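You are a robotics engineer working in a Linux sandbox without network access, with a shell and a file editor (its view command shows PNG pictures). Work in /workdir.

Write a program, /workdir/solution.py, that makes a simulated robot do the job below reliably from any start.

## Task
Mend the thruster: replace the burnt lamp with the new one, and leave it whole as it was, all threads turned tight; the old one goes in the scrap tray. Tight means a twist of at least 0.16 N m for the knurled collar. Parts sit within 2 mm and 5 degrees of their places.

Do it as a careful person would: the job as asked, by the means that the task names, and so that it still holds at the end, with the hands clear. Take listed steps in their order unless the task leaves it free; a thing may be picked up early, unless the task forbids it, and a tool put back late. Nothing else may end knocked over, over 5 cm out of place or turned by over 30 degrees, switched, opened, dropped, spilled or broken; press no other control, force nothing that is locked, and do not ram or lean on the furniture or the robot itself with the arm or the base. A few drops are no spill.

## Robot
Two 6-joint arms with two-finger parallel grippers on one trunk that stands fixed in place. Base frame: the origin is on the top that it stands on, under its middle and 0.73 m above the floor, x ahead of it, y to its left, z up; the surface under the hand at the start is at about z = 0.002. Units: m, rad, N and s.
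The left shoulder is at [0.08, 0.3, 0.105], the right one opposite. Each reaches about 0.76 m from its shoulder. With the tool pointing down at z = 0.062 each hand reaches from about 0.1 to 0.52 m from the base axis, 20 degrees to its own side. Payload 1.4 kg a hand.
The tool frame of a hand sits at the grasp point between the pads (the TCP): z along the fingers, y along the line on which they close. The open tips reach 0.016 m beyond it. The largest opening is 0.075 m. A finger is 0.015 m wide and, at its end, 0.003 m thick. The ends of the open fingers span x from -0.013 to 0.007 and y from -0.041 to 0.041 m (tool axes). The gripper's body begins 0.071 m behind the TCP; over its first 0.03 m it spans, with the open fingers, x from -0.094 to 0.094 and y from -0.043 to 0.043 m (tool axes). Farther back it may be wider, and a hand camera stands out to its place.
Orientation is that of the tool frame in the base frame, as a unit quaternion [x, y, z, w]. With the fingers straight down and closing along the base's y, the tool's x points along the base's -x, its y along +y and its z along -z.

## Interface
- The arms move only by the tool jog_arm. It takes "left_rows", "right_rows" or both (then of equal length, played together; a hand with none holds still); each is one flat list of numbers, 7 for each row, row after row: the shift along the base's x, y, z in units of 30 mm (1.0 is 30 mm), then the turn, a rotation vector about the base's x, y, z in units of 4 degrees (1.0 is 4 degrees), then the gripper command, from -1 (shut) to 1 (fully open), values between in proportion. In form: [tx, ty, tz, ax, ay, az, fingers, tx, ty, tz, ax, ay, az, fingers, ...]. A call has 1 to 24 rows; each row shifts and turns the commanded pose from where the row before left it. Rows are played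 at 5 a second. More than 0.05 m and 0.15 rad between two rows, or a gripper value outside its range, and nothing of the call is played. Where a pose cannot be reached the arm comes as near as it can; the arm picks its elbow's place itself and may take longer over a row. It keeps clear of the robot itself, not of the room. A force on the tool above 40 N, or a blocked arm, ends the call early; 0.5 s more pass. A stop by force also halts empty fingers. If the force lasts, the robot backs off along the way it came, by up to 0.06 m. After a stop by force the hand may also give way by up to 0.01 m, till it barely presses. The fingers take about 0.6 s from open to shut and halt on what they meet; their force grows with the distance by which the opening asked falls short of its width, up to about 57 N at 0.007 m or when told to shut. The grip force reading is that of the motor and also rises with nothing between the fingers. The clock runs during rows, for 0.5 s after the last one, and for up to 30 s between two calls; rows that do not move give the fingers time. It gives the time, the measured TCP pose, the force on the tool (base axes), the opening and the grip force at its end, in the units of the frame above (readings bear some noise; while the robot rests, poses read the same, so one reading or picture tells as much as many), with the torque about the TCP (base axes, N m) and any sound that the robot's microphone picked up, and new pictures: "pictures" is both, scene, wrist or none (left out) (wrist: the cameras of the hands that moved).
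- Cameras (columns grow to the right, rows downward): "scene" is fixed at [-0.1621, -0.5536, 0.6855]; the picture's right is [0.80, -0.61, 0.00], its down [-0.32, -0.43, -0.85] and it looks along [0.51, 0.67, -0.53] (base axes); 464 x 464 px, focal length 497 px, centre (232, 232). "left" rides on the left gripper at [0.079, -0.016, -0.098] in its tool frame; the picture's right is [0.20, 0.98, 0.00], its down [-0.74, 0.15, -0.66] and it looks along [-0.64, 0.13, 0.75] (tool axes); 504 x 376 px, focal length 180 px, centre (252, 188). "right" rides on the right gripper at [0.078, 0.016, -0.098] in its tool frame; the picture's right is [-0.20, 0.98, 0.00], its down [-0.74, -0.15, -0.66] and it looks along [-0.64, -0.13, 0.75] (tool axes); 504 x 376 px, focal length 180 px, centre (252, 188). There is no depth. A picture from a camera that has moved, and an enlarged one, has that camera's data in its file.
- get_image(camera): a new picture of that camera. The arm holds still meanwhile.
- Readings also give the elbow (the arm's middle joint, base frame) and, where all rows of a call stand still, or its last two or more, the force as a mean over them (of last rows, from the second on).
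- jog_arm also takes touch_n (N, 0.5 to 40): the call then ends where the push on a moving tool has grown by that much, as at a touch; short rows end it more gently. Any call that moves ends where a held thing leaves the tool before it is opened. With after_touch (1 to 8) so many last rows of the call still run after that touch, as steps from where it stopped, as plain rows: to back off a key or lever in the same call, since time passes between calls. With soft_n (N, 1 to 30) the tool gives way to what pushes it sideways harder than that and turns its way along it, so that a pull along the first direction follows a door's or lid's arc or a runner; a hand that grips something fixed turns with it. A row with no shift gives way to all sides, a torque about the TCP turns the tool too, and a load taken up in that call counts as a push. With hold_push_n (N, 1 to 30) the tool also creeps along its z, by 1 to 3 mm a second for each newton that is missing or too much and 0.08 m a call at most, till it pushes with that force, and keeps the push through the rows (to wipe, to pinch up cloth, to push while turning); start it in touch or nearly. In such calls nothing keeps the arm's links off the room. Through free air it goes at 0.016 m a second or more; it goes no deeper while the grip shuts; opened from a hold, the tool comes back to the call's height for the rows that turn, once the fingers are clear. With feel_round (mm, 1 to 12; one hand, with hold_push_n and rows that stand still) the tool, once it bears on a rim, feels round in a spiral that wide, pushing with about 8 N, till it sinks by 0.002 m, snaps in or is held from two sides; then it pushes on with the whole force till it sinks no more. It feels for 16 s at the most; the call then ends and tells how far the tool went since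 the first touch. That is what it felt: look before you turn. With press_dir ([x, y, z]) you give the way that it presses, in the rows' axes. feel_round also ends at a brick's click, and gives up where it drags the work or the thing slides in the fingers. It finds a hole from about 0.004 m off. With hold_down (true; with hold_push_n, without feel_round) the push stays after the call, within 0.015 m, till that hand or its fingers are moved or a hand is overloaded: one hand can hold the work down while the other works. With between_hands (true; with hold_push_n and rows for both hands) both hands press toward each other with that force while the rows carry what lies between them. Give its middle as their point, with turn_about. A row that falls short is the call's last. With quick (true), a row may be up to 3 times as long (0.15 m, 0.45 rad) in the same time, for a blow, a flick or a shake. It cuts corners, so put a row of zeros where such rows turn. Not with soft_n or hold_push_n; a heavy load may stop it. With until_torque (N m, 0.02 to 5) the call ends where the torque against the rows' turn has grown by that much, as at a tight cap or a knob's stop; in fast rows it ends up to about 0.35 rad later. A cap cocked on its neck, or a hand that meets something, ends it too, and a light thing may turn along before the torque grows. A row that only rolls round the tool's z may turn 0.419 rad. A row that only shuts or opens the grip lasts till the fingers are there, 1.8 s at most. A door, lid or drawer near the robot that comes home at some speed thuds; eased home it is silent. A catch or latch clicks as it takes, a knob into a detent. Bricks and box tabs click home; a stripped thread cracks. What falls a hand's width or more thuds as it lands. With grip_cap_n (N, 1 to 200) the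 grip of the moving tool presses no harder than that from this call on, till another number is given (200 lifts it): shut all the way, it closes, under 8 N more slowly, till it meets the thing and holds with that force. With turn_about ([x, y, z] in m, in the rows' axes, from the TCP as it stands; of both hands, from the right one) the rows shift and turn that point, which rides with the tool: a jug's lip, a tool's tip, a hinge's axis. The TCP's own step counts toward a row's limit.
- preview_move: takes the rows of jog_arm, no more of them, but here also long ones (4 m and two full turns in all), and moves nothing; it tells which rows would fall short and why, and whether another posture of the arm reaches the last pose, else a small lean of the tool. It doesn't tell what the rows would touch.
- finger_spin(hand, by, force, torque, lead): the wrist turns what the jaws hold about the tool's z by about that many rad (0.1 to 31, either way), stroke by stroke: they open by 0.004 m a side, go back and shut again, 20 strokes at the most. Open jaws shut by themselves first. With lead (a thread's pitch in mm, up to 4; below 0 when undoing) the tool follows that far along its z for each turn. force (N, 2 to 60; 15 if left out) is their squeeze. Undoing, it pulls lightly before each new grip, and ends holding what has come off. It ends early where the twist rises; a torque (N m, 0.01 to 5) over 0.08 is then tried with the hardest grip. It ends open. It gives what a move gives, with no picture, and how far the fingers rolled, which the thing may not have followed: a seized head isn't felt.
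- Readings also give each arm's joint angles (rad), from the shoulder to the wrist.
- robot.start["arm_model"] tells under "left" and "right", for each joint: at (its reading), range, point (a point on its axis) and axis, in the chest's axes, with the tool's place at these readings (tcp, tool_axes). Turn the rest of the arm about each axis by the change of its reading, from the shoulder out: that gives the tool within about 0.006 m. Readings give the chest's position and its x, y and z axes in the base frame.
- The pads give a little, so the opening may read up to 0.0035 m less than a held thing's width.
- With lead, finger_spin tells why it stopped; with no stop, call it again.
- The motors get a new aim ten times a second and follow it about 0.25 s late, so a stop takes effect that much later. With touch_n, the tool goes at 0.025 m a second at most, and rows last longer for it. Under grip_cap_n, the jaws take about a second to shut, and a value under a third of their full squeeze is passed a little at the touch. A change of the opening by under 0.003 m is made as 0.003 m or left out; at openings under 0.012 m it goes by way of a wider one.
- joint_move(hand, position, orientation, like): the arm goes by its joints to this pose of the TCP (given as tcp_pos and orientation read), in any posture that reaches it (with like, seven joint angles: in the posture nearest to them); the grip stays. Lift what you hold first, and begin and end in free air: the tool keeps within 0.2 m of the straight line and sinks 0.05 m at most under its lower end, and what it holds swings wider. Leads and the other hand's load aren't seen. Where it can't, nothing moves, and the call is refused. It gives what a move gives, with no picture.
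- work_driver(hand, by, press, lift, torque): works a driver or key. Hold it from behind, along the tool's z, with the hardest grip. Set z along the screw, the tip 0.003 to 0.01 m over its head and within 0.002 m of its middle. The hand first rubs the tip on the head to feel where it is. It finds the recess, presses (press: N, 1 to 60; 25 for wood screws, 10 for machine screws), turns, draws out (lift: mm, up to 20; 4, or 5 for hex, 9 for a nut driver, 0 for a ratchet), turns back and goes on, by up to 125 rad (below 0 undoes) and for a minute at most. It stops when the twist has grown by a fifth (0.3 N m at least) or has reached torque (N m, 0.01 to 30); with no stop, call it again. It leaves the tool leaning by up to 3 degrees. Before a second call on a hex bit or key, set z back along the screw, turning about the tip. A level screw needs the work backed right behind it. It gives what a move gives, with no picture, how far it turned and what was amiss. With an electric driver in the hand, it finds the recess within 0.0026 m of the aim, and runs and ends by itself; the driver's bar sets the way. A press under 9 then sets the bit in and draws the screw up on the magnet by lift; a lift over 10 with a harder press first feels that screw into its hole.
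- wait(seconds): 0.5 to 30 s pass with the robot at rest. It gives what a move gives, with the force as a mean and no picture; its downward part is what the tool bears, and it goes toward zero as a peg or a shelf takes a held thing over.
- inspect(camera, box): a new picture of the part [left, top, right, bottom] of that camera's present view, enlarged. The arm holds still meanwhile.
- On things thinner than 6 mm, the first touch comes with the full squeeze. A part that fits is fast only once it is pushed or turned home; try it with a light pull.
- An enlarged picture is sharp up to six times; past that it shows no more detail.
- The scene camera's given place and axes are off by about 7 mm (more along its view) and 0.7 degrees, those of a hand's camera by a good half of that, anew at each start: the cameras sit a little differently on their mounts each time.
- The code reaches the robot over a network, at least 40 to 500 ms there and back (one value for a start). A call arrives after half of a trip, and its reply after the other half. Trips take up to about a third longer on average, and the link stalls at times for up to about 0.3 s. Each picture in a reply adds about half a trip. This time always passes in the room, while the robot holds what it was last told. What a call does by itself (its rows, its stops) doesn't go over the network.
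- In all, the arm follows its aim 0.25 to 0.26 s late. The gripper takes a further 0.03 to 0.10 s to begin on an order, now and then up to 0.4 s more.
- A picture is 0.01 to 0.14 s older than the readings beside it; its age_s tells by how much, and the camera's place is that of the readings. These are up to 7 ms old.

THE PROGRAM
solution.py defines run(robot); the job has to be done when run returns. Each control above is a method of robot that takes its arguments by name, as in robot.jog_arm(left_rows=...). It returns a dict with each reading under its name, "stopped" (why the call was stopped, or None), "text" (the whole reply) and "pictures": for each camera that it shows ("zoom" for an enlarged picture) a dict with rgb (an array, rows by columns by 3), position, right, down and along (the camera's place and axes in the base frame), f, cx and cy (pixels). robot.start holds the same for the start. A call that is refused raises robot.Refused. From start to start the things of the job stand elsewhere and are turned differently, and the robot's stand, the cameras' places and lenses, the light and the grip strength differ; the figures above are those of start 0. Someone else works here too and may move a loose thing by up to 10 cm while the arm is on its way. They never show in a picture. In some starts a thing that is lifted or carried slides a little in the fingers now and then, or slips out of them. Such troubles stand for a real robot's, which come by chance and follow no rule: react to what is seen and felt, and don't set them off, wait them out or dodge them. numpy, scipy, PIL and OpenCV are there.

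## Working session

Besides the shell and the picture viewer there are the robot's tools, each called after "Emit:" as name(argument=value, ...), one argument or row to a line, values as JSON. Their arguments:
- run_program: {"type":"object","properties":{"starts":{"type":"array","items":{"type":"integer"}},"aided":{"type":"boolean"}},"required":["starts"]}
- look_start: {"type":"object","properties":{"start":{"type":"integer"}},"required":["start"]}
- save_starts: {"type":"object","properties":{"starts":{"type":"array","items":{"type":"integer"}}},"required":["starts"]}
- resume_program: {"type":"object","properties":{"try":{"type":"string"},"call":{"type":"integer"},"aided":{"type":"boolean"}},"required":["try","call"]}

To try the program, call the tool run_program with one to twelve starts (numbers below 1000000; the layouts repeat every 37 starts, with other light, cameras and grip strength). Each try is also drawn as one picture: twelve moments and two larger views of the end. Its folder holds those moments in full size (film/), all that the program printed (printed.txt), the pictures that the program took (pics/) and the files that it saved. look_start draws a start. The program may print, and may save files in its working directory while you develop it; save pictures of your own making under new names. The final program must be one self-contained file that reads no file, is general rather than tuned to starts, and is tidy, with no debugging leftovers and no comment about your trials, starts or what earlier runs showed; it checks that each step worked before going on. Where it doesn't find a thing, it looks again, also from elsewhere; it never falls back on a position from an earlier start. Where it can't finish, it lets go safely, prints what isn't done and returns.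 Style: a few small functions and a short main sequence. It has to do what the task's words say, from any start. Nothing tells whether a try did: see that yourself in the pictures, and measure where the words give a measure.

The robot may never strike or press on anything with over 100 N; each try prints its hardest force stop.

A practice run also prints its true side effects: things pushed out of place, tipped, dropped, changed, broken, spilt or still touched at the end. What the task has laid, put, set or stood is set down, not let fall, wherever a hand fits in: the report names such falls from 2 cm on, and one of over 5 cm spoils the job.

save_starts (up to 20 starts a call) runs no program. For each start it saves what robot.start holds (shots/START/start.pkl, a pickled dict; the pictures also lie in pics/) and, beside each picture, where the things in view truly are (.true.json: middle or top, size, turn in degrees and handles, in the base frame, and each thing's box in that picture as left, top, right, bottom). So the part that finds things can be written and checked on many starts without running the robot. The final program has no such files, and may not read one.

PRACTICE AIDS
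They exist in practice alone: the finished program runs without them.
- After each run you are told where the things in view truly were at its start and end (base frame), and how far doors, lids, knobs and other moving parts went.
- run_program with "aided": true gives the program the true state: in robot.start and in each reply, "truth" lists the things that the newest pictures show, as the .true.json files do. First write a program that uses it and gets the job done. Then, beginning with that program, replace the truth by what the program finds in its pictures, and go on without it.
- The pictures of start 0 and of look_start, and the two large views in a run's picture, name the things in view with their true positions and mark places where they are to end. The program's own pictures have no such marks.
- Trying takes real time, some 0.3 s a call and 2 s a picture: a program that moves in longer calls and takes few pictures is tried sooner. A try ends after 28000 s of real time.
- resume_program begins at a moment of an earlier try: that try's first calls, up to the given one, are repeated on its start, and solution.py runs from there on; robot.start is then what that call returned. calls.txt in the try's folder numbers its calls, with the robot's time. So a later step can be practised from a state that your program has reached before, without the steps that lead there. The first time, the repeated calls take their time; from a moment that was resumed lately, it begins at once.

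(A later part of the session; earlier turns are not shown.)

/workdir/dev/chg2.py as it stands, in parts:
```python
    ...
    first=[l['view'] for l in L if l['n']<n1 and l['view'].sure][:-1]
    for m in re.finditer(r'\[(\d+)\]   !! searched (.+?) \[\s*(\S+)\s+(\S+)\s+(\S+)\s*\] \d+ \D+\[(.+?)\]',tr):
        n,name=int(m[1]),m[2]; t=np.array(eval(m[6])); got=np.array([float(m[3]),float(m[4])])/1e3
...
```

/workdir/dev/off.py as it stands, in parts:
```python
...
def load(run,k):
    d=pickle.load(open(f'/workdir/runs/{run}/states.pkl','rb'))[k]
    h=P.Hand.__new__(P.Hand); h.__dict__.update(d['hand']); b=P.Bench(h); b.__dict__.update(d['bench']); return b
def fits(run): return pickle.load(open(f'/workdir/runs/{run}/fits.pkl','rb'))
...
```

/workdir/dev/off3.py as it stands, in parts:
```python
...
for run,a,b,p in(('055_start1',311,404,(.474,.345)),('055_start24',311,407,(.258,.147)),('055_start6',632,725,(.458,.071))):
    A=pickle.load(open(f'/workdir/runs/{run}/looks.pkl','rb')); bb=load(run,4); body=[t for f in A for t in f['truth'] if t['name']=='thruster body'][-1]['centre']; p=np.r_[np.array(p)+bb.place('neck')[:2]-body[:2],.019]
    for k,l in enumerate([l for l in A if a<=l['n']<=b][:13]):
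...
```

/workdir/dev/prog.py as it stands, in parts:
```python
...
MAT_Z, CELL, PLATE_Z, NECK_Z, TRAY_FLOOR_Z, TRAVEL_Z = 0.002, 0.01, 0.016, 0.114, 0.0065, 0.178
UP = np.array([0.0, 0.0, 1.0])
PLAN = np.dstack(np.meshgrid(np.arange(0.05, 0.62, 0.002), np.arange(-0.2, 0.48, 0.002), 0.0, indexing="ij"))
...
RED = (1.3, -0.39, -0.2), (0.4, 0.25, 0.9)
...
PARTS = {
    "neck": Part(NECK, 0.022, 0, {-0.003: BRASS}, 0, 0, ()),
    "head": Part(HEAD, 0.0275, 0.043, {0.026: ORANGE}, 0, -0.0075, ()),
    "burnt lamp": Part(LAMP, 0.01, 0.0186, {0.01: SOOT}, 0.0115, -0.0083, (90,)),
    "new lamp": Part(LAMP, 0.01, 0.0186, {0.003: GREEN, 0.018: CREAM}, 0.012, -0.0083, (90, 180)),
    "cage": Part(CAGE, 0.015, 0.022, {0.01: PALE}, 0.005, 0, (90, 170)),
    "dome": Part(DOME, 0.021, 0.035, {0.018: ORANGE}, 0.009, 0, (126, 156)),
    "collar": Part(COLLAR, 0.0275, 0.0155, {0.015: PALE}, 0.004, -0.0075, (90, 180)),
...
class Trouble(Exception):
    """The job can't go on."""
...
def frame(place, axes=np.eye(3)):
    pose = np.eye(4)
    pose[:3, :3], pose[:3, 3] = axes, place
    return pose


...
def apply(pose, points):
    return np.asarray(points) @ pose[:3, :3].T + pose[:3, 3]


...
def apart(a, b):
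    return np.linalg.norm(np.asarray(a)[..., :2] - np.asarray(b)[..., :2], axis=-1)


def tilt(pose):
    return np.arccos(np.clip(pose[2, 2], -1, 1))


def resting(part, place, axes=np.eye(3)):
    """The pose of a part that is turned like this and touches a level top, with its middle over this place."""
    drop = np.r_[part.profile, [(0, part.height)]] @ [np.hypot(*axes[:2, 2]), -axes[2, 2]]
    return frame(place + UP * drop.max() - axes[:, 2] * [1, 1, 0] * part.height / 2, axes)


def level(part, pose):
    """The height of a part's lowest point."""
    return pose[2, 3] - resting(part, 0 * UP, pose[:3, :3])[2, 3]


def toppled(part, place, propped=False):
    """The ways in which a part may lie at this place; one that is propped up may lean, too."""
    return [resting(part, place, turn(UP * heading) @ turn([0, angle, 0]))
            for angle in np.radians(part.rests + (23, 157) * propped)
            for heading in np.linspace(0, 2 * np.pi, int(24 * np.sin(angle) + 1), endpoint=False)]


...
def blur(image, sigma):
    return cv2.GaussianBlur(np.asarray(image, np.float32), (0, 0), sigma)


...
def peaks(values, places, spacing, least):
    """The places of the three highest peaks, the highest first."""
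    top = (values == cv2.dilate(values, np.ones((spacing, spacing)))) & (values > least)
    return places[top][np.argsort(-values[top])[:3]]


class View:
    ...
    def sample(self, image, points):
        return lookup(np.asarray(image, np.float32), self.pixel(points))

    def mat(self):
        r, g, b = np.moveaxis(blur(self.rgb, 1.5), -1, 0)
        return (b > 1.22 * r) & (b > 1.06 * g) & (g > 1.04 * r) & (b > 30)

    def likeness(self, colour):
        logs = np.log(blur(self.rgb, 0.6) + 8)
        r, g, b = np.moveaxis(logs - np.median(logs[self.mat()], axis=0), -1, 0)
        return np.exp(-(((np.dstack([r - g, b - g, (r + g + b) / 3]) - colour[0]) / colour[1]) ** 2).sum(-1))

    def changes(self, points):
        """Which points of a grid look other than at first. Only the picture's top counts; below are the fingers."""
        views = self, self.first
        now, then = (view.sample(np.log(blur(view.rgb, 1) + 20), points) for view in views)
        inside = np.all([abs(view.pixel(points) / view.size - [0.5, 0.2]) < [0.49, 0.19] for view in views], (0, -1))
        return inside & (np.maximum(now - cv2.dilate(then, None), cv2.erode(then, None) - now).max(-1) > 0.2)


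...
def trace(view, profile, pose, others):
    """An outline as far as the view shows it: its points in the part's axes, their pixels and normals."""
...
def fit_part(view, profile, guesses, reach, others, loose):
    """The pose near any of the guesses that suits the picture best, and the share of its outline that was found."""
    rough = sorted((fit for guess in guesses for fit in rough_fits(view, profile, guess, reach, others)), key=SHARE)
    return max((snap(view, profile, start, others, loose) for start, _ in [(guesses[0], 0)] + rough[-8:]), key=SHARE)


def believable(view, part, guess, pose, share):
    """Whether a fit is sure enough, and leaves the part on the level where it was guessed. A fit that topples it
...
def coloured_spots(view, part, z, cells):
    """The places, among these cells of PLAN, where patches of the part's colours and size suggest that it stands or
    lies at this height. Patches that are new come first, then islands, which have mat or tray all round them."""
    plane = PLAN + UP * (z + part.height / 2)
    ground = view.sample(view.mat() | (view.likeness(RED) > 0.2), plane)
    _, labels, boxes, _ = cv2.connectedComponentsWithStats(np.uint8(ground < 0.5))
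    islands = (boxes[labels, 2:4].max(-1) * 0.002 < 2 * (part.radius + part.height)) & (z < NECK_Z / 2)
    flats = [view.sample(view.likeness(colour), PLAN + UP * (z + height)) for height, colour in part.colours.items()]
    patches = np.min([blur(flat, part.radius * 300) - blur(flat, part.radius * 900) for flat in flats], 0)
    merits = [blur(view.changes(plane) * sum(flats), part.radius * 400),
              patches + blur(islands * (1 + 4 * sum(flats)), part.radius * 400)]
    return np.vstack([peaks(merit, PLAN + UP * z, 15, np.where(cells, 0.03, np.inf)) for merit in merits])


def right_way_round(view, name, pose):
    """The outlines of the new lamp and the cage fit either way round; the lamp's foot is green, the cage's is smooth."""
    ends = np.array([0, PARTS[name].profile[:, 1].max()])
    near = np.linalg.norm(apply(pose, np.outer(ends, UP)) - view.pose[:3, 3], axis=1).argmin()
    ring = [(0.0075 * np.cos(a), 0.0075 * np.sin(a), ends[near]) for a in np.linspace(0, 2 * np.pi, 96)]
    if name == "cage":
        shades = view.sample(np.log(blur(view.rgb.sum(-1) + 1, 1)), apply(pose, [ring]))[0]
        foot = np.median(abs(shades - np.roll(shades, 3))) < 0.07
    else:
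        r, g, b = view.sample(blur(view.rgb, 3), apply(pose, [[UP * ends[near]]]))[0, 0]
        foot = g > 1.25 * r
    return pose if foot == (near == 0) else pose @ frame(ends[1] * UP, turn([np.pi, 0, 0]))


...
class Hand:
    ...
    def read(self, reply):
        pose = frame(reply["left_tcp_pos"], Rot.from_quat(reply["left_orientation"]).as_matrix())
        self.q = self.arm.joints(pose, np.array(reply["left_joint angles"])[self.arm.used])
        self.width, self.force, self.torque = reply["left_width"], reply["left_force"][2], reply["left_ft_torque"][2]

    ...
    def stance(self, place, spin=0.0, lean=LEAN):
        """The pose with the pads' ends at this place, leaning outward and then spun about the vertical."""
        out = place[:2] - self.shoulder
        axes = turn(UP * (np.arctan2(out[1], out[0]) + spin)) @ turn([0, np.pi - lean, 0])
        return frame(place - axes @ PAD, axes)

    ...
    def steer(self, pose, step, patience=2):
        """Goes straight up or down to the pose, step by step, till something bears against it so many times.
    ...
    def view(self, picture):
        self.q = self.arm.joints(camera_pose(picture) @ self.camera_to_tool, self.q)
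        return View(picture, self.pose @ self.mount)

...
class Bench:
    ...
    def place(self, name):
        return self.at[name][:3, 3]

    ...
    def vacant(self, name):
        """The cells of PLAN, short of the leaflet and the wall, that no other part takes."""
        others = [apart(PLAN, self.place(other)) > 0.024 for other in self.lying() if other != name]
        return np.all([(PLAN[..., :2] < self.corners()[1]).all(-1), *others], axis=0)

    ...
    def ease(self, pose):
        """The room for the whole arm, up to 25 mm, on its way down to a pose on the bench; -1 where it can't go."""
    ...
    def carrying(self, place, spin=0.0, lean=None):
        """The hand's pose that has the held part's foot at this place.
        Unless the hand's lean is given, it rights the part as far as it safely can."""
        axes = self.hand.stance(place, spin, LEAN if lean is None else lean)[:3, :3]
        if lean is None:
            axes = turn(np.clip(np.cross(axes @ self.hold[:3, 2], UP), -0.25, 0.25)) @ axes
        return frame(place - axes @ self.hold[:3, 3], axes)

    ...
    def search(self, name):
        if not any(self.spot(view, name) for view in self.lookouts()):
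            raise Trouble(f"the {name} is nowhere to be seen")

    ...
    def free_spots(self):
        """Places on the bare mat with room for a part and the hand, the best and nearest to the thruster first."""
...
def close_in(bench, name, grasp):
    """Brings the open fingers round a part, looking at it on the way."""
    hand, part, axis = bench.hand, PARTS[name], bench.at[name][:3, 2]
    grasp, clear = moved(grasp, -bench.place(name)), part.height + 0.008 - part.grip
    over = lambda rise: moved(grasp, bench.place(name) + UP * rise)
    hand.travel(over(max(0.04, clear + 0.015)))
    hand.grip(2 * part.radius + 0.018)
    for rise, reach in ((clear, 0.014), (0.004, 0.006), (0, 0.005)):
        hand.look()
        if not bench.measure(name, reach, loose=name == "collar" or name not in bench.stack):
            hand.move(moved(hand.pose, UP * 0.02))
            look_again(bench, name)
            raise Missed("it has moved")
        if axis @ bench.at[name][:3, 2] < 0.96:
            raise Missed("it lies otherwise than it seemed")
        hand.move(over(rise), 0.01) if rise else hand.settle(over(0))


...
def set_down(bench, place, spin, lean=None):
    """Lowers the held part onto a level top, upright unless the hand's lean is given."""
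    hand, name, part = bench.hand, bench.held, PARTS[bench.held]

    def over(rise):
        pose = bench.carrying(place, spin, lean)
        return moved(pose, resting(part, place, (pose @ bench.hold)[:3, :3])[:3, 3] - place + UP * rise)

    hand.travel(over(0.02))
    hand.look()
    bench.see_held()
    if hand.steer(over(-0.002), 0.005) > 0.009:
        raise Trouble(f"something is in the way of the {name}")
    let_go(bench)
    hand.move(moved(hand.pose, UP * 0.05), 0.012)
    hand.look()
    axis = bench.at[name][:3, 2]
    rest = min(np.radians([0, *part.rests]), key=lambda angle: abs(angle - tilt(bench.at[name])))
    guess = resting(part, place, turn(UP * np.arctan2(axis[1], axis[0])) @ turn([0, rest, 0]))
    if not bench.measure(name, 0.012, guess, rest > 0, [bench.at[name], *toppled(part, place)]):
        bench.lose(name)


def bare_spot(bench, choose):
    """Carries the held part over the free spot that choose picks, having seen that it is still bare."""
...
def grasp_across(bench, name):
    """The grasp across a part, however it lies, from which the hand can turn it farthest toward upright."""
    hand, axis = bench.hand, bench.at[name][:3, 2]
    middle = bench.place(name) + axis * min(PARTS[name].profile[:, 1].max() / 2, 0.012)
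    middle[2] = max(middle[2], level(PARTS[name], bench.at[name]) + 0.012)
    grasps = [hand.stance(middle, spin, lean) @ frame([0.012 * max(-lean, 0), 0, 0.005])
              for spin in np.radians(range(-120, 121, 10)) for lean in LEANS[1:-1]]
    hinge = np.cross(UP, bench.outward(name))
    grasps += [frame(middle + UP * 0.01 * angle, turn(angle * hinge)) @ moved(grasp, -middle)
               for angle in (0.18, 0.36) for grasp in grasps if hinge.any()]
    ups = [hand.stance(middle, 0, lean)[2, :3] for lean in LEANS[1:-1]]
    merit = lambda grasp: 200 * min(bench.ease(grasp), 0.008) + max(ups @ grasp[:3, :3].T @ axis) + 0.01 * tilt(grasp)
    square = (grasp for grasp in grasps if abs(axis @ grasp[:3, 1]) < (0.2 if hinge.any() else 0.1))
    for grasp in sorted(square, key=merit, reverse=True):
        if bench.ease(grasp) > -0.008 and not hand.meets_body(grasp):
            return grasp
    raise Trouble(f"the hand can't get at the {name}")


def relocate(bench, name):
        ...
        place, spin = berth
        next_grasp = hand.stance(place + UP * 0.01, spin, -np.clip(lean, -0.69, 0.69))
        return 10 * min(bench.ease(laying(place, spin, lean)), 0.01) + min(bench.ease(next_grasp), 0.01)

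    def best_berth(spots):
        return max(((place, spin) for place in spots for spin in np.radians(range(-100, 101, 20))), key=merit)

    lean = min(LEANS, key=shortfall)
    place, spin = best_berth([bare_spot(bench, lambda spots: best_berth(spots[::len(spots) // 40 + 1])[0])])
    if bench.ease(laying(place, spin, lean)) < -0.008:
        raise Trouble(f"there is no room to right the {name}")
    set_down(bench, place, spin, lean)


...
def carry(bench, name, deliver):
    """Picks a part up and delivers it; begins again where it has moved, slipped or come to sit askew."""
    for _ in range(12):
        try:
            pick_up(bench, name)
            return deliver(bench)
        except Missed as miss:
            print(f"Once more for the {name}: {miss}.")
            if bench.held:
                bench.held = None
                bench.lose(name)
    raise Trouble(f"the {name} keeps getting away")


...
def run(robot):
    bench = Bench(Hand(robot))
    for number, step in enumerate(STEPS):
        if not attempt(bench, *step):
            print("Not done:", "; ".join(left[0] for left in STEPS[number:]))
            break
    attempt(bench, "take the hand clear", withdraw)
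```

```bash
cd /workdir; sed -n '/DROPPED 25/,/TRIAL 25/p' runs/055_start11/trace.txt | cut -c1-220 | tail -30; echo ------; sed -n '/DROPPED 25/,/TRIAL 25/p' runs/055_start17/trace.txt | cut -c1-220 | tail -30; echo -----; sed -n '/DROPPED 20/,/TRIAL 20/p' runs/055_start11/trace.txt | cut -c1-200 | grep -v '  fit.*sc0.[0-3]' | head -70
```

```text
[1071] DROPPED 25 new lamp
[1075]    fit new lamp [245.7  98.5   1.4] d[ 1.7 -1.5 -7.6] tilt2@-58 sc0.64 
[1075]   !! searched new lamp [245.7  98.5   1.4] 2 lamp[0.245, 0.102, 0.012]y27t0 burnt lamp[0.304, 0.109, 0.115]y-70t0
[1075]    spin 30 at [245.7  98.5   1.4] ease -8.7
[1076]    grasp across [238.7  97.7  23.3] z [ 0.7  0.  -0.8] ease 10.1 lamp[0.245, 0.102, 0.012]y27t0 burnt lamp[0.304, 0.109, 0.115]y-70t0
[1080]    look True [ 5.9  5.4 -3.3] [ 1.7 -0.3  0.2] bias [-0.8  1.3  0.   0.3  0.2 -0.3]
[1081]    fit new lamp [245.5  99.4   2.8] d[-0.2  0.9  1.3] tilt0@-115 sc0.57 
[1084]    fit new lamp [246.   99.5   2.6] d[ 0.5  0.1 -0.2] tilt1@-158 sc0.51 
[1084]    fit new lamp [246.   99.5   2.6] x35 tilt1@-158 sc0.51 
[1087]    fit new lamp [244.7  99.3   2.9] d[-1.3 -0.2  0.3] tilt1@-165 sc0.59 
[1092]   shut_on new lamp w0.0191 T0.06 lamp[0.245, 0.102, 0.012]y27t0
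[1102]    steer 10 left -0.8 (8.5,0.3,-34.6|0) (1.0,4.1,-33.7|-0) (-0.7,0.9,-29.1|-0) (-2.5,0.1,-25.2|-1) (-1.1,-1.1,-19.3|1) (-0.2,0.4,-15.4|1) (-0.3,-0.3,-10.3|-0) (0.8,0.5,-3.8|-0) (-0.1,0.5,-2.7|-0) (0.9,-0.5,0.8|-0)
[1103]    fit new lamp [234.5  97.2  37.9] d[ 0.9 -0.1 -0.8] tilt1@-35 sc0.50 hold[ 7.   0.6 22.4][-40.9   0.4]
[1103]    fit new lamp [234.6  97.2  37.9] x35 tilt1@-36 sc0.49 hold[ 7.   0.6 22.4][-41.    0.4]
[1103]    spin 0 at [260. -10.   2.] ease 25.0
[1107]    look True [-5.2  1.8  4.2] [0.4 0.3 0.1] bias [-0.6  0.9 -0.2  1.5  0.3  0.1]
[1109] TRIAL 25 new lamp r59 [0.245, 0.102, 0.012] t0 -> FAIL there is no room to right the new lamp calls 1071+38 end tilt 180 body [0.304, 0.109] -70.0 0
------
[1150]    fit new lamp [233.7 197.    4.3] d[-2.3 -1.  -4.7] tilt2@73 sc0.16 
[1150]    fit new lamp [220.1 196.4  26.8] x81 tilt160@-43 sc0.27 
[1151]    fit new lamp [208.1 189.8   5. ] d[ 10.1 -14.2  -4. ] tilt5@163 sc0.30 
[1151]    fit new lamp [200.5 192.7   0.7] x81 tilt4@-89 sc0.30 
[1152]    fit new lamp [240.5 340.1   2. ] d[-7.5 -1.9  0. ]  sc0.22 
[1152]    fit new lamp [244.6 343.    8.9] x26 tilt178@43 sc0.32 
[1154]    look True [3.  8.8 0.3] [ 0.5 -0.3  0.1] bias [-3.8  2.  -1.   1.4 -2.4 -4.5]
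[1155]    fit new lamp [192.2 137.6   6.2] d[-7.8 11.6 -2.8] tilt3@138 sc0.25 
[1155]    fit new lamp [201.7 136.1 -21.9] x81 tilt19@130 sc0.34 
[1156]    fit new lamp [172.8 157.2  11.8] d[  2.8 -12.8   2.8] tilt3@180 sc0.10 
[1156]    fit new lamp [168.  177.7  17.1] x81 tilt159@-69 sc0.31 
[1157]    fit new lamp [224.9 219.9  20.4] d[-7.1 -8.1 11.4] tilt4@-32 sc0.15 
[1157]    fit new lamp [226.2 209.8  35. ] x81 tilt93@89 sc0.25 
[1160]    look True [ -1. -14.   4.] [-0.3 -0.  -0.2] bias [-1.6  3.3 -3.5  2.4 -2.3 -2.5]
[1161]    fit new lamp [287.1 135.8   2.4] d[ 1.1 -0.2 -6.6] tilt1@-107 sc0.56 
[1161]   !! searched new lamp [287.1 135.8   2.4] 1 lamp[0.021, 0.184, 0.01]y34t180 burnt lamp[0.277, 0.139, 0.012]y-97t0
[1161]    spin -75 at [287.1 135.8   2.4] ease -11.4
[1162]    grasp across [289.  135.   27.6] z [-0.1  0.4 -0.9] ease 5.8 lamp[0.021, 0.184, 0.01]y34t180 burnt lamp[0.277, 0.139, 0.012]y-97t0
[1166]    look True [7.6 5.4 4.1] [ 0.2 -1.1  0.1] bias [-2.9  2.6 -3.5  2.4 -1.1 -3.4]
[1167]    fit new lamp [287.1 135.7   3.1] d[ 0.  -0.1  0.7] tilt0@90 sc0.65 
[1170]    fit new lamp [287.  135.8   3.3] d[-0.   0.1  0.2] tilt0@88 sc0.64 
[1173]    fit new lamp [287.1 135.7   3.3] d[ 0.  -0.1  0.1] tilt1@73 sc0.63 
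[1180]    settle 7 [-0.5  0.3  4.3] (-1.5,1.3,-0.4|0) (-0.0,0.8,-0.3|-0) (-0.7,-0.1,0.0|0) (-1.2,-0.5,-0.3|0) (-0.1,-0.0,-1.2|1) (0.5,-0.8,-1.3|-0) (-0.1,-0.1,-0.8|0) [-0.1 -0.1 -0.2]
[1181]   shut_on new lamp w0.0189 T0.01 lamp[0.021, 0.184, 0.01]y34t180 burnt lamp[0.277, 0.139, 0.013]y-96t9
[1190]    steer 9 left -0.8 (-6.4,1.7,-28.8|-1) (-2.8,0.1,-24.4|-1) (-2.1,0.6,-20.9|-1) (-1.3,0.2,-16.7|-0) (-0.2,0.3,-12.2|-0) (0.4,0.3,-6.9|-1) (-0.0,-0.5,-3.8|-0) (0.8,0.6,-1.2|-0) (0.7,0.3,0.8|0)
[1191]    fit new lamp [298.7 131.8  40.1] d[0.  0.7 0.9] tilt5@-28 sc0.41 hold[-7.1  1.8 23.2][21.  -5.5]
[1191]    fit new lamp [298.3 125.8  38.4] x35 tilt16@73 sc0.56 hold[-13.    3.4  22.4][38.1 -9.5]
[1191]    spin 75 at [410. 370.   2.] ease 25.0
[1196]    look True [ 10. -27.  -2.] [-2.  -0.3 -0.7] bias [ 0.2  4.2 -5.3  3.4 -2.8 -0.6]
[1198] TRIAL 25 new lamp r171 [0.021, 0.184, 0.01] t180 -> FAIL there is no room to right the new lamp calls 1137+61 end tilt 180 body [0.192, 0.174] -89.0 0
-----
[298] DROPPED 20 collar
[302]    fit collar [278.7 183.9  30.1] x81 tilt154@-34 sc0.43 
[310]    fit collar [279.3 182.7  27. ] x81 tilt160@-70 sc0.74 
[310]   !! searched collar [279.3 182.7  27. ] 160 knurled collar[0.281, 0.183, 0.018]y46t160
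[310]    spin 45 at [279.3 182.7  27. ] ease 4.9
[311]    grasp across [279.  182.1  35.1] z [ 0.5  0.3 -0.8] ease 8.9 knurled collar[0.281, 0.183, 0.018]y46t160
[316]    look True [5.1 2.8 0.3] [ 0.6  0.5 -0.2] bias [-2.   0.5 -0.3  0.6 -0.3 -1.5]
[317]    fit collar [280.1 182.5  26.2] d[ 0.8 -0.1 -0.8] tilt160@-68 sc0.89 
[320]    fit collar [280.  182.7  26.1] d[-0.1  0.1 -0.1] tilt160@-69 sc0.95 
[323]    fit collar [280.1 182.6  26. ] d[ 0.1 -0.1 -0.1] tilt160@-69 sc0.96 
[330]    look True [ -0.1 -12.   -2. ] [-1.   1.2  0.4] bias [ 0.5  0.6 -0.4  1.1 -0.3  1.4]
[331]    fit collar [273.6 189.6  19.3] x81 tilt180@-178 sc0.72 
[331]   !! searched collar [273.6 189.6  19.3] 180 knurled collar[0.274, 0.192, 0.01]y51t180
[331]    spin 45 at [273.6 189.6  19.3] ease 13.3
[332]    grasp across [273.  189.2  29.3] z [ 0.5  0.3 -0.8] ease 12.1 knurled collar[0.274, 0.192, 0.01]y51t180
[337]    look True [7.3 4.8 0.2] [1.  0.5 0.5] bias [-2.3  0.5 -0.4  0.4 -0.2 -1.7]
[338]    fit collar [274.2 189.1  18.5] d[ 0.6 -0.5 -0.8] tilt179@118 sc0.98 
[341]    fit collar [274.1 189.   18.2] d[-0.  -0.  -0.3] tilt180@136 sc0.99 
[344]    fit collar [274.2 189.1  18.2] d[ 0.   0.1 -0. ] tilt180@153 sc0.99 
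[347]   shut_on collar w0.0512 T-0.63 thruster body[0.303, 0.11, 0.058]y-70t0 knurled collar[0.274, 0.192, 0.01]y51t180
[350]   !! jog_arm: stopped in row 1 (left hand): the held thing left the tool; the commanded pose is now the measured one stopped in row 1 (left hand): the held thing left the tool; the commanded pos
[356]    look True [ -3.1 -14.1  -1. ] [-0.8  0.9  0.2] bias [ 0.5  0.5 -0.3  1.1 -0.3  1.5]
[357]    fit collar [268.7 189.5  19.1] x81 tilt180@-162 sc0.76 
[357]   !! searched collar [268.7 189.5  19.1] 180 knurled collar[0.269, 0.192, 0.01]y54t180
[357]    spin 45 at [268.7 189.5  19.1] ease 15.4
[358]    grasp across [268.2 192.1  30.7] z [-0.5 -0.5 -0.7] ease 12.2 knurled collar[0.269, 0.192, 0.01]y54t180
[362]    look True [6.7 0.5 3.4] [-0.2 -0.8  0.5] bias [ 0.2  0.7 -2.1  1.8 -0.6  1.4]
[363]    fit collar [269.3 189.2  18.2] d[ 0.6 -0.3 -0.8] tilt179@-88 sc1.00 
[366]    fit collar [269.2 189.2  18.2] d[-0.  -0.1 -0.1] tilt179@-62 sc1.00 
[369]    fit collar [269.3 189.1  18. ] d[ 0.1 -0.  -0.1] tilt179@-95 sc1.00 
[377]    look True [-1.2 -0.2 -7.2] [ 0.2  0.9 -0.3] bias [ 0.1  0.5 -0.3  1.1 -0.6  1.3]
[378]    fit collar [266.6 192.8  19.2] x81 tilt180@-155 sc0.74 
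[378]   !! searched collar [266.6 192.8  19.2] 180 knurled collar[0.267, 0.195, 0.01]y53t180
[378]    spin 45 at [266.6 192.8  19.2] ease 19.2
[379]    grasp across [266.2 195.4  30.9] z [-0.5 -0.5 -0.7] ease 10.7 knurled collar[0.267, 0.195, 0.01]y53t180
[383]    look True [ 6.  -0.1  3. ] [ 0.  -0.9 -0.1] bias [ 0.3  0.8 -2.1  1.8 -0.6  1.4]
[384]    fit collar [267.1 192.4  18.4] d[ 0.5 -0.4 -0.8] tilt179@-70 sc0.98 
[387]    fit collar [267.1 192.3  18.1] d[ 0.  -0.1 -0.4] tilt179@-99 sc0.99 
[390]    fit collar [267.1 192.3  18. ] d[ 0.  -0.  -0.1] tilt179@-72 sc1.00 
[398]    look True [-1.4 -0.2 -7.2] [ 0.1  0.9 -0.1] bias [ 0.2  0.6 -0.4  1.1 -0.5  1.4]
[399]    fit collar [265.4 190.9  19.1] x81 tilt180@-155 sc0.75 
[399]   !! searched collar [265.4 190.9  19.1] 180 knurled collar[0.266, 0.193, 0.01]y52t180
[399]    spin 45 at [265.4 190.9  19.1] ease 18.1
[400]    grasp across [264.9 193.4  30.8] z [-0.5 -0.5 -0.7] ease 12.9 knurled collar[0.266, 0.193, 0.01]y52t180
[404]    look True [ 5.8 -0.1  3.4] [-0.1 -0.8  0.1] bias [ 0.2  0.8 -2.1  1.8 -0.6  1.4]
[405]    fit collar [265.9 190.5  18.4] d[ 0.5 -0.4 -0.7] tilt179@-57 sc0.99 
[408]    fit collar [266.  190.5  18. ] d[ 0.1  0.1 -0.4] tilt179@-55 sc1.00 
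[411]    fit collar [266.  190.4  18.1] d[-0.  -0.1  0.1] tilt179@-71 sc1.00 
[419]    look True [-1.1 -0.8 -7.1] [-0.   0.9 -0.1] bias [ 0.2  0.6 -0.3  1.1 -0.5  1.5]
[420]    fit collar [262.7 191.7  19. ] x81 tilt180@-155 sc0.74 
[420]   !! searched collar [262.7 191.7  19. ] 180 knurled collar[0.263, 0.194, 0.01]y51t180
[420]    spin 60 at [262.7 191.7  19. ] ease 20.1
[421]    grasp across [262.1 194.3  30.7] z [-0.5 -0.5 -0.7] ease 11.2 knurled collar[0.263, 0.194, 0.01]y51t180
[425]    look True [ 5.8 -0.   3.3] [-0.1 -0.9  0. ] bias [ 0.2  0.7 -2.   1.8 -0.6  1.4]
[426]    fit collar [263.1 191.3  18.4] d[ 0.4 -0.4 -0.6] tilt179@-87 sc0.99 
[429]    fit collar [263.1 191.1  18. ] d[-0.  -0.2 -0.4] tilt179@-91 sc0.99 
[432]    fit collar [263.2 191.3  18. ] d[0.1 0.2 0. ] tilt179@-102 sc1.00 
[440]    look True [-1.6 -0.8 -6.9] [ 0.1  0.8 -0.1] bias [ 0.3  0.6 -0.4  1.2 -0.5  1.5]
[441]    fit collar [259.6 188.7  19.1] x81 tilt180@-152 sc0.74 
[441]   !! searched collar [259.6 188.7  19.1] 180 knurled collar[0.26, 0.191, 0.01]y53t180
[441]    spin 60 at [259.6 188.7  19.1] ease 18.3
[442]    grasp across [256.  194.9  27.4] z [ 0.3 -0.6 -0.8] ease 25.0 knurled collar[0.26, 0.191, 0.01]y53t180
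[447]    fit collar [259.9 188.6  17.9] d[ 0.3 -0.1 -1.3] tilt180@-76 sc0.68 
[450]    fit collar [259.8 188.6  17.8] d[-0.1 -0.1 -0.1] tilt180@-97 sc0.72 
[453]    fit collar [259.9 188.6  17.8] d[ 0.  0. -0.] tilt180@-153 sc0.80 
[455]   shut_on collar w0.0541 T0.02 thruster body[0.304, 0.109, 0.058]y-70t0 knurled collar[0.26, 0.191, 0.01]y53t180
[464]    steer 9 left -1.1 (-0.1,-7.2,-32.8|-2) (1.0,-2.9,-27.7|-2) (0.2,-0.9,-23.2|-1) (0.2,-1.1,-17.5|-1) (0.5,0.4,-12.7|-1) (-0.2,-0.9,-7.3|-0) (0.0,-0.0,-3.8|-0) (-0.2,-0.1,-2.2|-1) (1.6,0.4,1.1|1
[465]    fit collar [256.  200.6  53.7] d[ 0.   1.1 -0.2] tilt180@48 sc0.67 hold[-0.3  0.4 10.3][40.4  1.1]
[465]    spin -30 at [330. 220.   2.] ease 22.4
[469]    look True [-3.7 -1.6  5.2] [ 0.1 -0.1 -0. ] bias [-0.4  0.8 -0.7  1.3 -0.5  0.6]
```

```bash
cd /workdir; cat > dev/t1.py <<'E'
import sys; sys.path.insert(0,'/workdir/dev')
from off import *
for run,n in(('055_start11',1103),('055_start17',1191)):
    b=load(run,25); f=[f for f in fits(run) if f['n']==n][-1]; name='new lamp'; part=P.PARTS[name]; hand=b.hand
    b.held=name; b.hold=np.linalg.inv(f['tool'])@f['T']; b.at[name]=f['T']
    def laying(place, spin, lean):
        axes = (hand.stance(place, spin, lean) @ b.hold)[:3, :3]
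        return b.carrying(P.resting(part, place, axes)[:3, 3], spin, lean)
    sp=b.free_spots(); sp=sp[::len(sp)//40+1]
    for lean in P.LEANS:
        pose=laying(P.PLAN[0,0]+P.UP*P.MAT_Z,0,lean)
        e=[b.ease(laying(p,s,lean)) for p in sp[::3] for s in np.radians(range(-100,101,20))]
        print(round(np.degrees(lean)),'tilt',round(np.degrees(P.tilt(pose@b.hold))),'low',round(P.apply(pose,P.HULL)[:,2].min()*1e3,1),'best ease',round(max(e)*1e3,1),'n ok',sum(x>-.008 for x in e))
E
python3 dev/t1.py
```

```text
-50 tilt 91 low -5.1 best ease -1000.0 n ok 0
-40 tilt 81 low 18.4 best ease -1.4 n ok 7
-30 tilt 71 low 40.9 best ease 25.0 n ok 16
-20 tilt 61 low 41.0 best ease 25.0 n ok 39
-10 tilt 51 low 39.9 best ease 25.0 n ok 52
0 tilt 41 low 37.6 best ease 25.0 n ok 80
10 tilt 31 low 34.2 best ease 25.0 n ok 71
20 tilt 21 low 29.9 best ease 25.0 n ok 63
30 tilt 11 low 24.7 best ease 25.0 n ok 46
40 tilt 1 low 17.8 best ease 25.0 n ok 24
50 tilt 9 low -3.0 best ease -1000.0 n ok 0
-50 tilt 15 low 2.5 best ease -1000.0 n ok 0
-40 tilt 10 low 23.1 best ease 23.2 n ok 29
-30 tilt 13 low 43.8 best ease 25.0 n ok 44
-20 tilt 21 low 42.7 best ease 25.0 n ok 69
-10 tilt 30 low 40.6 best ease 25.0 n ok 95
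0 tilt 40 low 37.4 best ease 25.0 n ok 107
10 tilt 49 low 33.2 best ease 25.0 n ok 115
20 tilt 59 low 28.0 best ease 25.0 n ok 115
30 tilt 69 low 22.1 best ease 25.0 n ok 68
40 tilt 79 low 14.5 best ease 14.5 n ok 20
50 tilt 89 low -10.0 best ease -1000.0 n ok 0
```

```bash
cd /workdir; cat > dev/t2.py <<'E'
"""replay of candidate spots in the drop trials: rank of the true place among the candidates"""
import sys,glob; sys.path.insert(0,'/workdir/dev')
from off import *
from prog import *
def new_spots(view, part, z, cells):
    plane = PLAN + UP * (z + part.height / 2)
    ground = view.sample(view.mat() | (view.likeness(RED) > 0.2), plane)
    _, labels, boxes, _ = cv2.connectedComponentsWithStats(np.uint8(ground < 0.5))
    islands = (boxes[labels, 2:4].max(-1) * 0.002 < 2 * (part.radius + part.height)) & (z < NECK_Z / 2)
    flats = [view.sample(view.likeness(colour), PLAN + UP * (z + height)) for height, colour in part.colours.items()]
    patches = np.min([blur(flat, part.radius * 300) - blur(flat, part.radius * 900) for flat in flats], 0)
    merits = [blur(cells * view.changes(plane) * sum(flats), part.radius * 400),
              patches + blur(islands * (1 + 4 * sum(flats)), part.radius * 400)]
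    return np.vstack([peaks(merit, PLAN + UP * z, 15, np.where(cells, 0.03, np.inf)) for merit in merits])
for d in sorted(glob.glob('/workdir/runs/055*')):
    tr=open(d+'/trace.txt').read(); L=pickle.load(open(d+'/looks.pkl','rb')); run=d.split('/')[-1]
    for m in re.finditer(r'TRIAL (\d+) (.+?) r\d+ \[(.+?)\] t(\d+) -> (\S+).* calls (\d+)\+',tr):
        k,name,t,n0=int(m[1]),m[2],np.array(eval(m[3])),int(m[6]); b=load(run,k); res=[]
        n1=int(re.search(r'\[(\d+)\]   !! searched',tr[tr.index(f'DROPPED {k} '):])[1])
        for l in L:
            v=l['view']
            if not(n0<l['n']<=n1 and v.sure): continue
            neck,eye=b.place('neck'),v.pose[:3,3]
            sights = np.array([PLAN + (eye - PLAN) * height / eye[2] for height in np.arange(0.02, 0.14, 0.01)])
            cells=b.vacant(name)&(apart(sights, neck).min(0) > 0.025); r=[]
            for f in(coloured_spots,new_spots):
                sp=f(v,PARTS[name],MAT_Z,cells); e=apart(sp,t) if len(sp) else np.array([1.])
                r.append(f'{e.min()*1e3:.0f}' if e.min()<.025 else '-')
            res.append('>'.join(r))
        print(run[-7:],k,name,m[4],m[5],*res)
E
python3 dev/t2.py
```

```text
_start1 20 collar 20 FAIL ->- ->- ->- ->20 ->- ->- ->- ->- ->- ->- ->- ->- ->-
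_start1 21 cage 0 ok 9>9
_start1 22 new lamp 0 ok 1>1
_start1 24 cage 166 ok 7>7
_start1 25 new lamp 0 ok 9>9
_start1 27 dome 99 FAIL 21>21 18>18 ->- 8>8 9>9 21>21 ->- ->- ->- ->- ->- ->- 17>17
start11 20 collar 160 FAIL 11>11 9>9
start11 21 cage 180 FAIL ->- ->- ->-
start11 22 new lamp 0 ok ->11 5>5
start11 25 new lamp 0 FAIL 1>1
start11 27 dome 156 FAIL ->- 3>3
start17 20 collar 180 ok ->- 16>16
start17 21 cage 180 ok 13>13
start17 22 new lamp 180 ok ->-
start17 23 collar 24 ok 12>12
start17 24 cage 0 ok ->- ->-
start17 25 new lamp 180 FAIL ->- ->- ->- ->-
start17 26 collar 25 ok 10>6
start17 27 dome 99 FAIL ->- ->- ->18 ->- ->- 11>8 11>11 13>13 ->- 13>13 13>13 ->- ->-
start24 20 collar 20 FAIL ->6 ->4 ->7 ->17 ->- ->- ->- ->- ->- ->- ->- ->- ->-
start24 21 cage 141 FAIL 3>3
start24 22 new lamp 0 ok ->-
start24 25 new lamp 0 FAIL ->- ->-
start24 27 dome 156 ok ->- 10>10
start24 28 dome 0 ok 1>1
start31 20 collar 180 FAIL 6>6
start31 21 cage 166 FAIL ->- ->- ->- ->- ->-
start31 22 new lamp 0 ok 11>11
start31 25 new lamp 0 ok 4>4
start31 27 dome 99 FAIL 7>7 6>6 4>4 3>3 11>11 1>1 3>3 7>7 ->-
_start6 20 collar 0 ok ->- ->- ->- ->-
_start6 21 cage 0 ok 13>13
_start6 22 new lamp 0 ok 9>9
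_start6 23 collar 23 FAIL ->- ->- ->- ->- ->- ->- ->- ->- ->- ->- ->- ->- ->-
_start6 24 cage 166 ok 12>12
_start6 25 new lamp 0 ok 11>11
_start6 27 dome 156 FAIL 10>10
```

```bash
cd /workdir; python3 - <<'E'
import re
p='dev/prog.py'; s=open(p).read()
def rep(a,b):
    global s
    assert s.count(a)==1,a
    s=s.replace(a,b)
rep("blur(view.changes(plane) * sum(flats), part.radius * 400)","blur(cells * view.changes(plane) * sum(flats), part.radius * 400)")
rep("0.009, 0, (126, 156))","0.009, 0, (99, 126, 156, 180))")
rep("    if hand.steer(over(-0.002), 0.005) > 0.009:\n","    if hand.steer(over(-0.002), 0.005) > (0.009 if lean is None else 0.016):\n")
rep('''    place, spin = best_berth([bare_spot(bench, lambda spots: best_berth(spots[::len(spots) // 40 + 1])[0])])
    if bench.ease(laying(place, spin, lean)) < -0.008:
        raise Trouble(f"there is no room to right the {name}")
    set_down(bench, place, spin, lean)
''','''    for _ in range(3):
        place, spin = best_berth([bare_spot(bench, lambda spots: best_berth(spots[::len(spots) // 40 + 1])[0])])
        if bench.ease(laying(place, spin, lean)) > -0.008:
            return set_down(bench, place, spin, lean)
    raise Trouble(f"there is no room to right the {name}")
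''')
rep('''    hand, axis = bench.hand, bench.at[name][:3, 2]
    middle = bench.place(name) + axis * min(PARTS[name].profile[:, 1].max() / 2, 0.012)
    middle[2] = max(middle[2], level(PARTS[name], bench.at[name]) + 0.012)
''','''    hand, part, axis = bench.hand, PARTS[name], bench.at[name][:3, 2]
    middle = bench.place(name) + axis * min(part.profile[:, 1].max() / 2, 0.012)
    middle[2] = max(middle[2], level(part, bench.at[name]) + 0.012)
''')
rep("< (0.2 if hinge.any() else 0.1))","< min(0.0025 / part.radius, 0.2))")
rep("    for _ in range(12):\n        try:","    for _ in range(20):\n        try:")
rep('''    """The outlines of the new lamp and the cage fit either way round; the lamp's foot is green, the cage's is smooth."""''',
    '''    """The new lamp's and the cage's outlines fit either way round; the lamp's foot is green, the cage's is smooth."""''')
open(p,'w').write(s)
E
awk 'length>120{print FILENAME": "FNR": "length}' dev/prog.py; python3 -m pyflakes dev/prog.py 2>/dev/null; python3 -c "
import sys; sys.path.insert(0,'dev'); import prog as P, numpy as np
for n in P.PARTS:
    print(n,len(P.toppled(P.PARTS[n],np.zeros(3))),len(P.toppled(P.PARTS[n],np.zeros(3),True)))"
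cat > dev/t3.py <<'E'
import sys; sys.path.insert(0,'/workdir/dev')
from off import *
from prog import *
for run,lo,hi in(('055_start1',1185,1268),('055_start17',1415,1498),('055_start31',864,1105),('055_start6',1069,1210)):
    res=[]
    for f in fits(run):
        if lo<f['n']<=hi and f['name']=='dome' and len(f['guesses'])>1:
            t=[t for t in f['truth'] or [] if t['name']=='thruster dome' and 'centre' in t]
            c=np.mean([g[:3,3] for g in f['guesses']],0)
            if not t or apart(t[0]['centre'],c)>.025 or len(f['guesses'])==35: continue
            part=PARTS['dome']; z=level(part,f['guesses'][0]); spot=np.r_[(f['guesses'][0][:3,3]+f['guesses'][0][:3,2]*part.height/2)[:2],z]
            T,sc=fit_part(f['view'],part.profile,toppled(part,spot,z>.005),f['reach'],f['others'],True)
            res.append(f"[t{t[0]['tilt']} old {f['sc']:.2f}/{np.degrees(tilt(f['T'])):.0f} new {sc:.2f}/{np.degrees(tilt(T)):.0f} {'OK' if believable(f['view'],part,frame(spot),T,sc) else ''}]")
    print(run,*res)
E
python3 dev/t3.py
```

```text
neck 0 20
head 0 20
burnt lamp 25 45
new lamp 26 46
cage 30 50
dome 55 75
collar 26 46Traceback (most recent call last):
  File "/workdir/dev/t3.py", line 12, in <module>
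    T,sc=fit_part(f['view'],part.profile,toppled(part,spot,z>.005),f['reach'],f['others'],True)
                                         ~~~~~~~^^^^^^^^^^^^^^^^^^
  File "/workdir/dev/prog.py", line 132, in toppled
    for angle in np.radians(part.rests + (23, 157) * propped)
                                         ~~~~~~~~~~^~~~~~~~~
TypeError: can't multiply sequence by non-int of type 'numpy.bool'
```

```bash
cd /workdir; sed -i 's/z>.005)/bool(z>.005))/' dev/t3.py; python3 dev/t3.py
```

```text
Still running in the background as job /tmp/bash_jobs.1000/be6949d4e501 (pid 11283).
```

```bash
cat /tmp/bash_jobs.1000/be6949d4e501/stdout /tmp/bash_jobs.1000/be6949d4e501/stderr; uptime; free -m; ps aux --sort=-%cpu | head -5
```

```text
055_start1 [t99 old 0.40/128 new 0.40/128 ] [t99 old 0.29/125 new 0.37/97 ] [t99 old 0.33/129 new 0.92/99 OK] [t99 old 0.34/127 new 0.84/100 OK] [t99 old 0.41/124 new 0.75/98 OK] [t99 old 0.42/123 new 0.80/99 OK]
055_start17 [t99 old 0.35/22 new 0.81/99 OK] [t99 old 0.37/23 new 0.83/99 OK] [t99 old 0.28/19 new 0.87/99 ] [t99 old 0.35/9 new 0.79/99 OK] [t99 old 0.30/20 new 0.74/99 ] [t99 old 0.42/123 new 0.73/99 OK]
055_start31 [t99 old 0.24/153 new 0.74/99 OK] [t99 old 0.22/131 new 0.74/99 OK] [t99 old 0.30/131 new 0.76/99 OK] [t99 old 0.28/159 new 0.74/99 OK] [t99 old 0.27/159 new 0.76/99 OK] [t99 old 0.28/161 new 0.74/99 OK] [t99 old 0.27/154 new 0.79/99 OK] [t99 old 0.30/154 new 0.79/99 OK] [t99 old 0.58/159 new 0.95/91 ] [t99 old 0.58/160 new 0.83/89 ] [t99 old 0.34/124 new 0.73/99 OK] [t99 old 0.32/155 new 0.74/99 OK] [t99 old 0.39/127 new 0.75/99 OK] [t99 old 0.32/129 new 0.76/99 OK] [t99 old 0.32/155 new 0.75/99 OK] [t99 old 0.30/154 new 0.79/99 OK] [t99 old 0.24/155 new 0.73/99 OK] [t99 old 0.28/153 new 0.75/99 OK] [t99 old 0.30/158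 new 0.74/99 OK] [t99 old 0.30/157 new 0.78/99 OK] [t99 old 0.25/146 new 0.75/99 OK] [t99 old 0.28/161 new 0.74/99 OK] [t99 old 0.29/160 new 0.81/99 OK] [t99 old 0.29/158 new 0.83/99 OK] [t99 old 0.57/159 new 0.88/82 OK] [t99 old 0.58/159 new 0.90/96 ] [t99 old 0.35/124 new 0.71/99 OK] [t99 old 0.34/156 new 0.71/99 OK] [t99 old 0.33/128 new 0.74/99 OK] [t99 old 0.34/128 new 0.72/99 OK] [t99 old 0.29/155 new 0.78/99 OK] [t99 old 0.28/155 new 0.76/99 OK] [t99 old 0.24/130 new 0.74/99 OK] [t99 old 0.22/131 new 0.78/99 OK] [t99 old 0.28/126 new 0.78/99 OK] [t99 old 0.27/126 new 0.77/99 OK] [t99 old 0.28/160 new 0.73/99 OK] [t99 old 0.28/161 new 0.75/99 OK] [t99 old 0.30/154 new 0.82/99 OK] [t99 old 0.29/159 new 0.80/99 OK] [t99 old 0.55/159 new 0.87/90 ] [t99 old 0.57/158 new 0.82/86 OK] [t99 old 0.31/155 new 0.74/99 OK] [t99 old 0.32/125 new 0.72/99 OK] [t99 old 0.32/129 new 0.75/99 OK] [t99 old 0.32/129 new 0.76/99 OK] [t99 old 0.32/158 new 0.82/99 OK] [t99 old 0.31/129 new 0.81/99 OK] [t99 old 0.38/124 new 0.61/100 OK] [t99 old 0.38/124 new 0.59/100 OK] [t99 old 0.56/123 new 0.58/100 ] [t99 old 0.59/123 new 0.61/100 ] [t99 old 0.25/129 new 0.75/99 OK] [t99 old 0.27/129 new 0.74/99 OK] [t99 old 0.28/154 new 0.73/99 OK]
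055_start6 [t156 old 0.71/156 new 0.71/156 OK] [t180 old 0.23/168 new 0.22/129 ] [t180 old 0.29/157 new 0.65/180 OK] [t180 old 0.38/172 new 0.66/180 OK] [t180 old 0.25/154 new 0.64/180 OK] [t180 old 0.28/123 new 0.74/180 OK] [t180 old 0.29/124 new 0.70/180 OK] [t180 old 0.35/118 new 0.64/180 OK] [t180 old 0.34/118 new 0.64/180 OK] [t180 old 0.34/123 new 0.50/178 ] [t180 old 0.41/123 new 0.58/180 OK] [t180 old 0.29/120 new 0.46/180 ] [t180 old 0.26/125 new 0.60/100 ] [t180 old 0.62/137 new 0.73/180 OK] [t180 old 0.57/136 new 0.73/180 OK] [t180 old 0.32/166 new 0.65/180 OK] [t180 old 0.31/165 new 0.67/180 OK] [t180 old 0.49/142 new 0.51/177 OK] [t180 old 0.48/140 new 0.52/177 OK] [t180 old 0.29/169 new 0.62/180 OK] [t180 old 0.29/170 new 0.63/180 OK] [t180 old 0.29/160 new 0.61/180 OK] [t180 old 0.33/172 new 0.60/180 OK] [t180 old 0.32/119 new 0.71/180 OK] [t180 old 0.33/119 new 0.71/180 OK]
 04:47:36 up 12:01,  0 users,  load average: 0.92, 0.98, 0.99
               total        used        free      shared  buff/cache   available
Mem:            3984         470        3387          13         397        3513
Swap:              0           0           0
USER       PID %CPU %MEM    VSZ   RSS TTY      STAT START   TIME COMMAND
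root      2279  0.9  0.0      0     0 ?        I    Dec27   6:03 [kdamond.0]
root         1  0.7  0.3  66856 14416 ?        S<Ll Dec27   5:21 /process_api --firecracker-init --addr 0.0.0.0:2024 --max-ws-buffer-size 32768 --block-local-connections --log-vsock-port 5002 --control-vsock-port 5001 --listen-vsock-port 2024 --tcp-readiness-only --auth-required
root        43  0.0  0.0      0     0 ?        SN   Dec27   0:24 [khugepaged]
```

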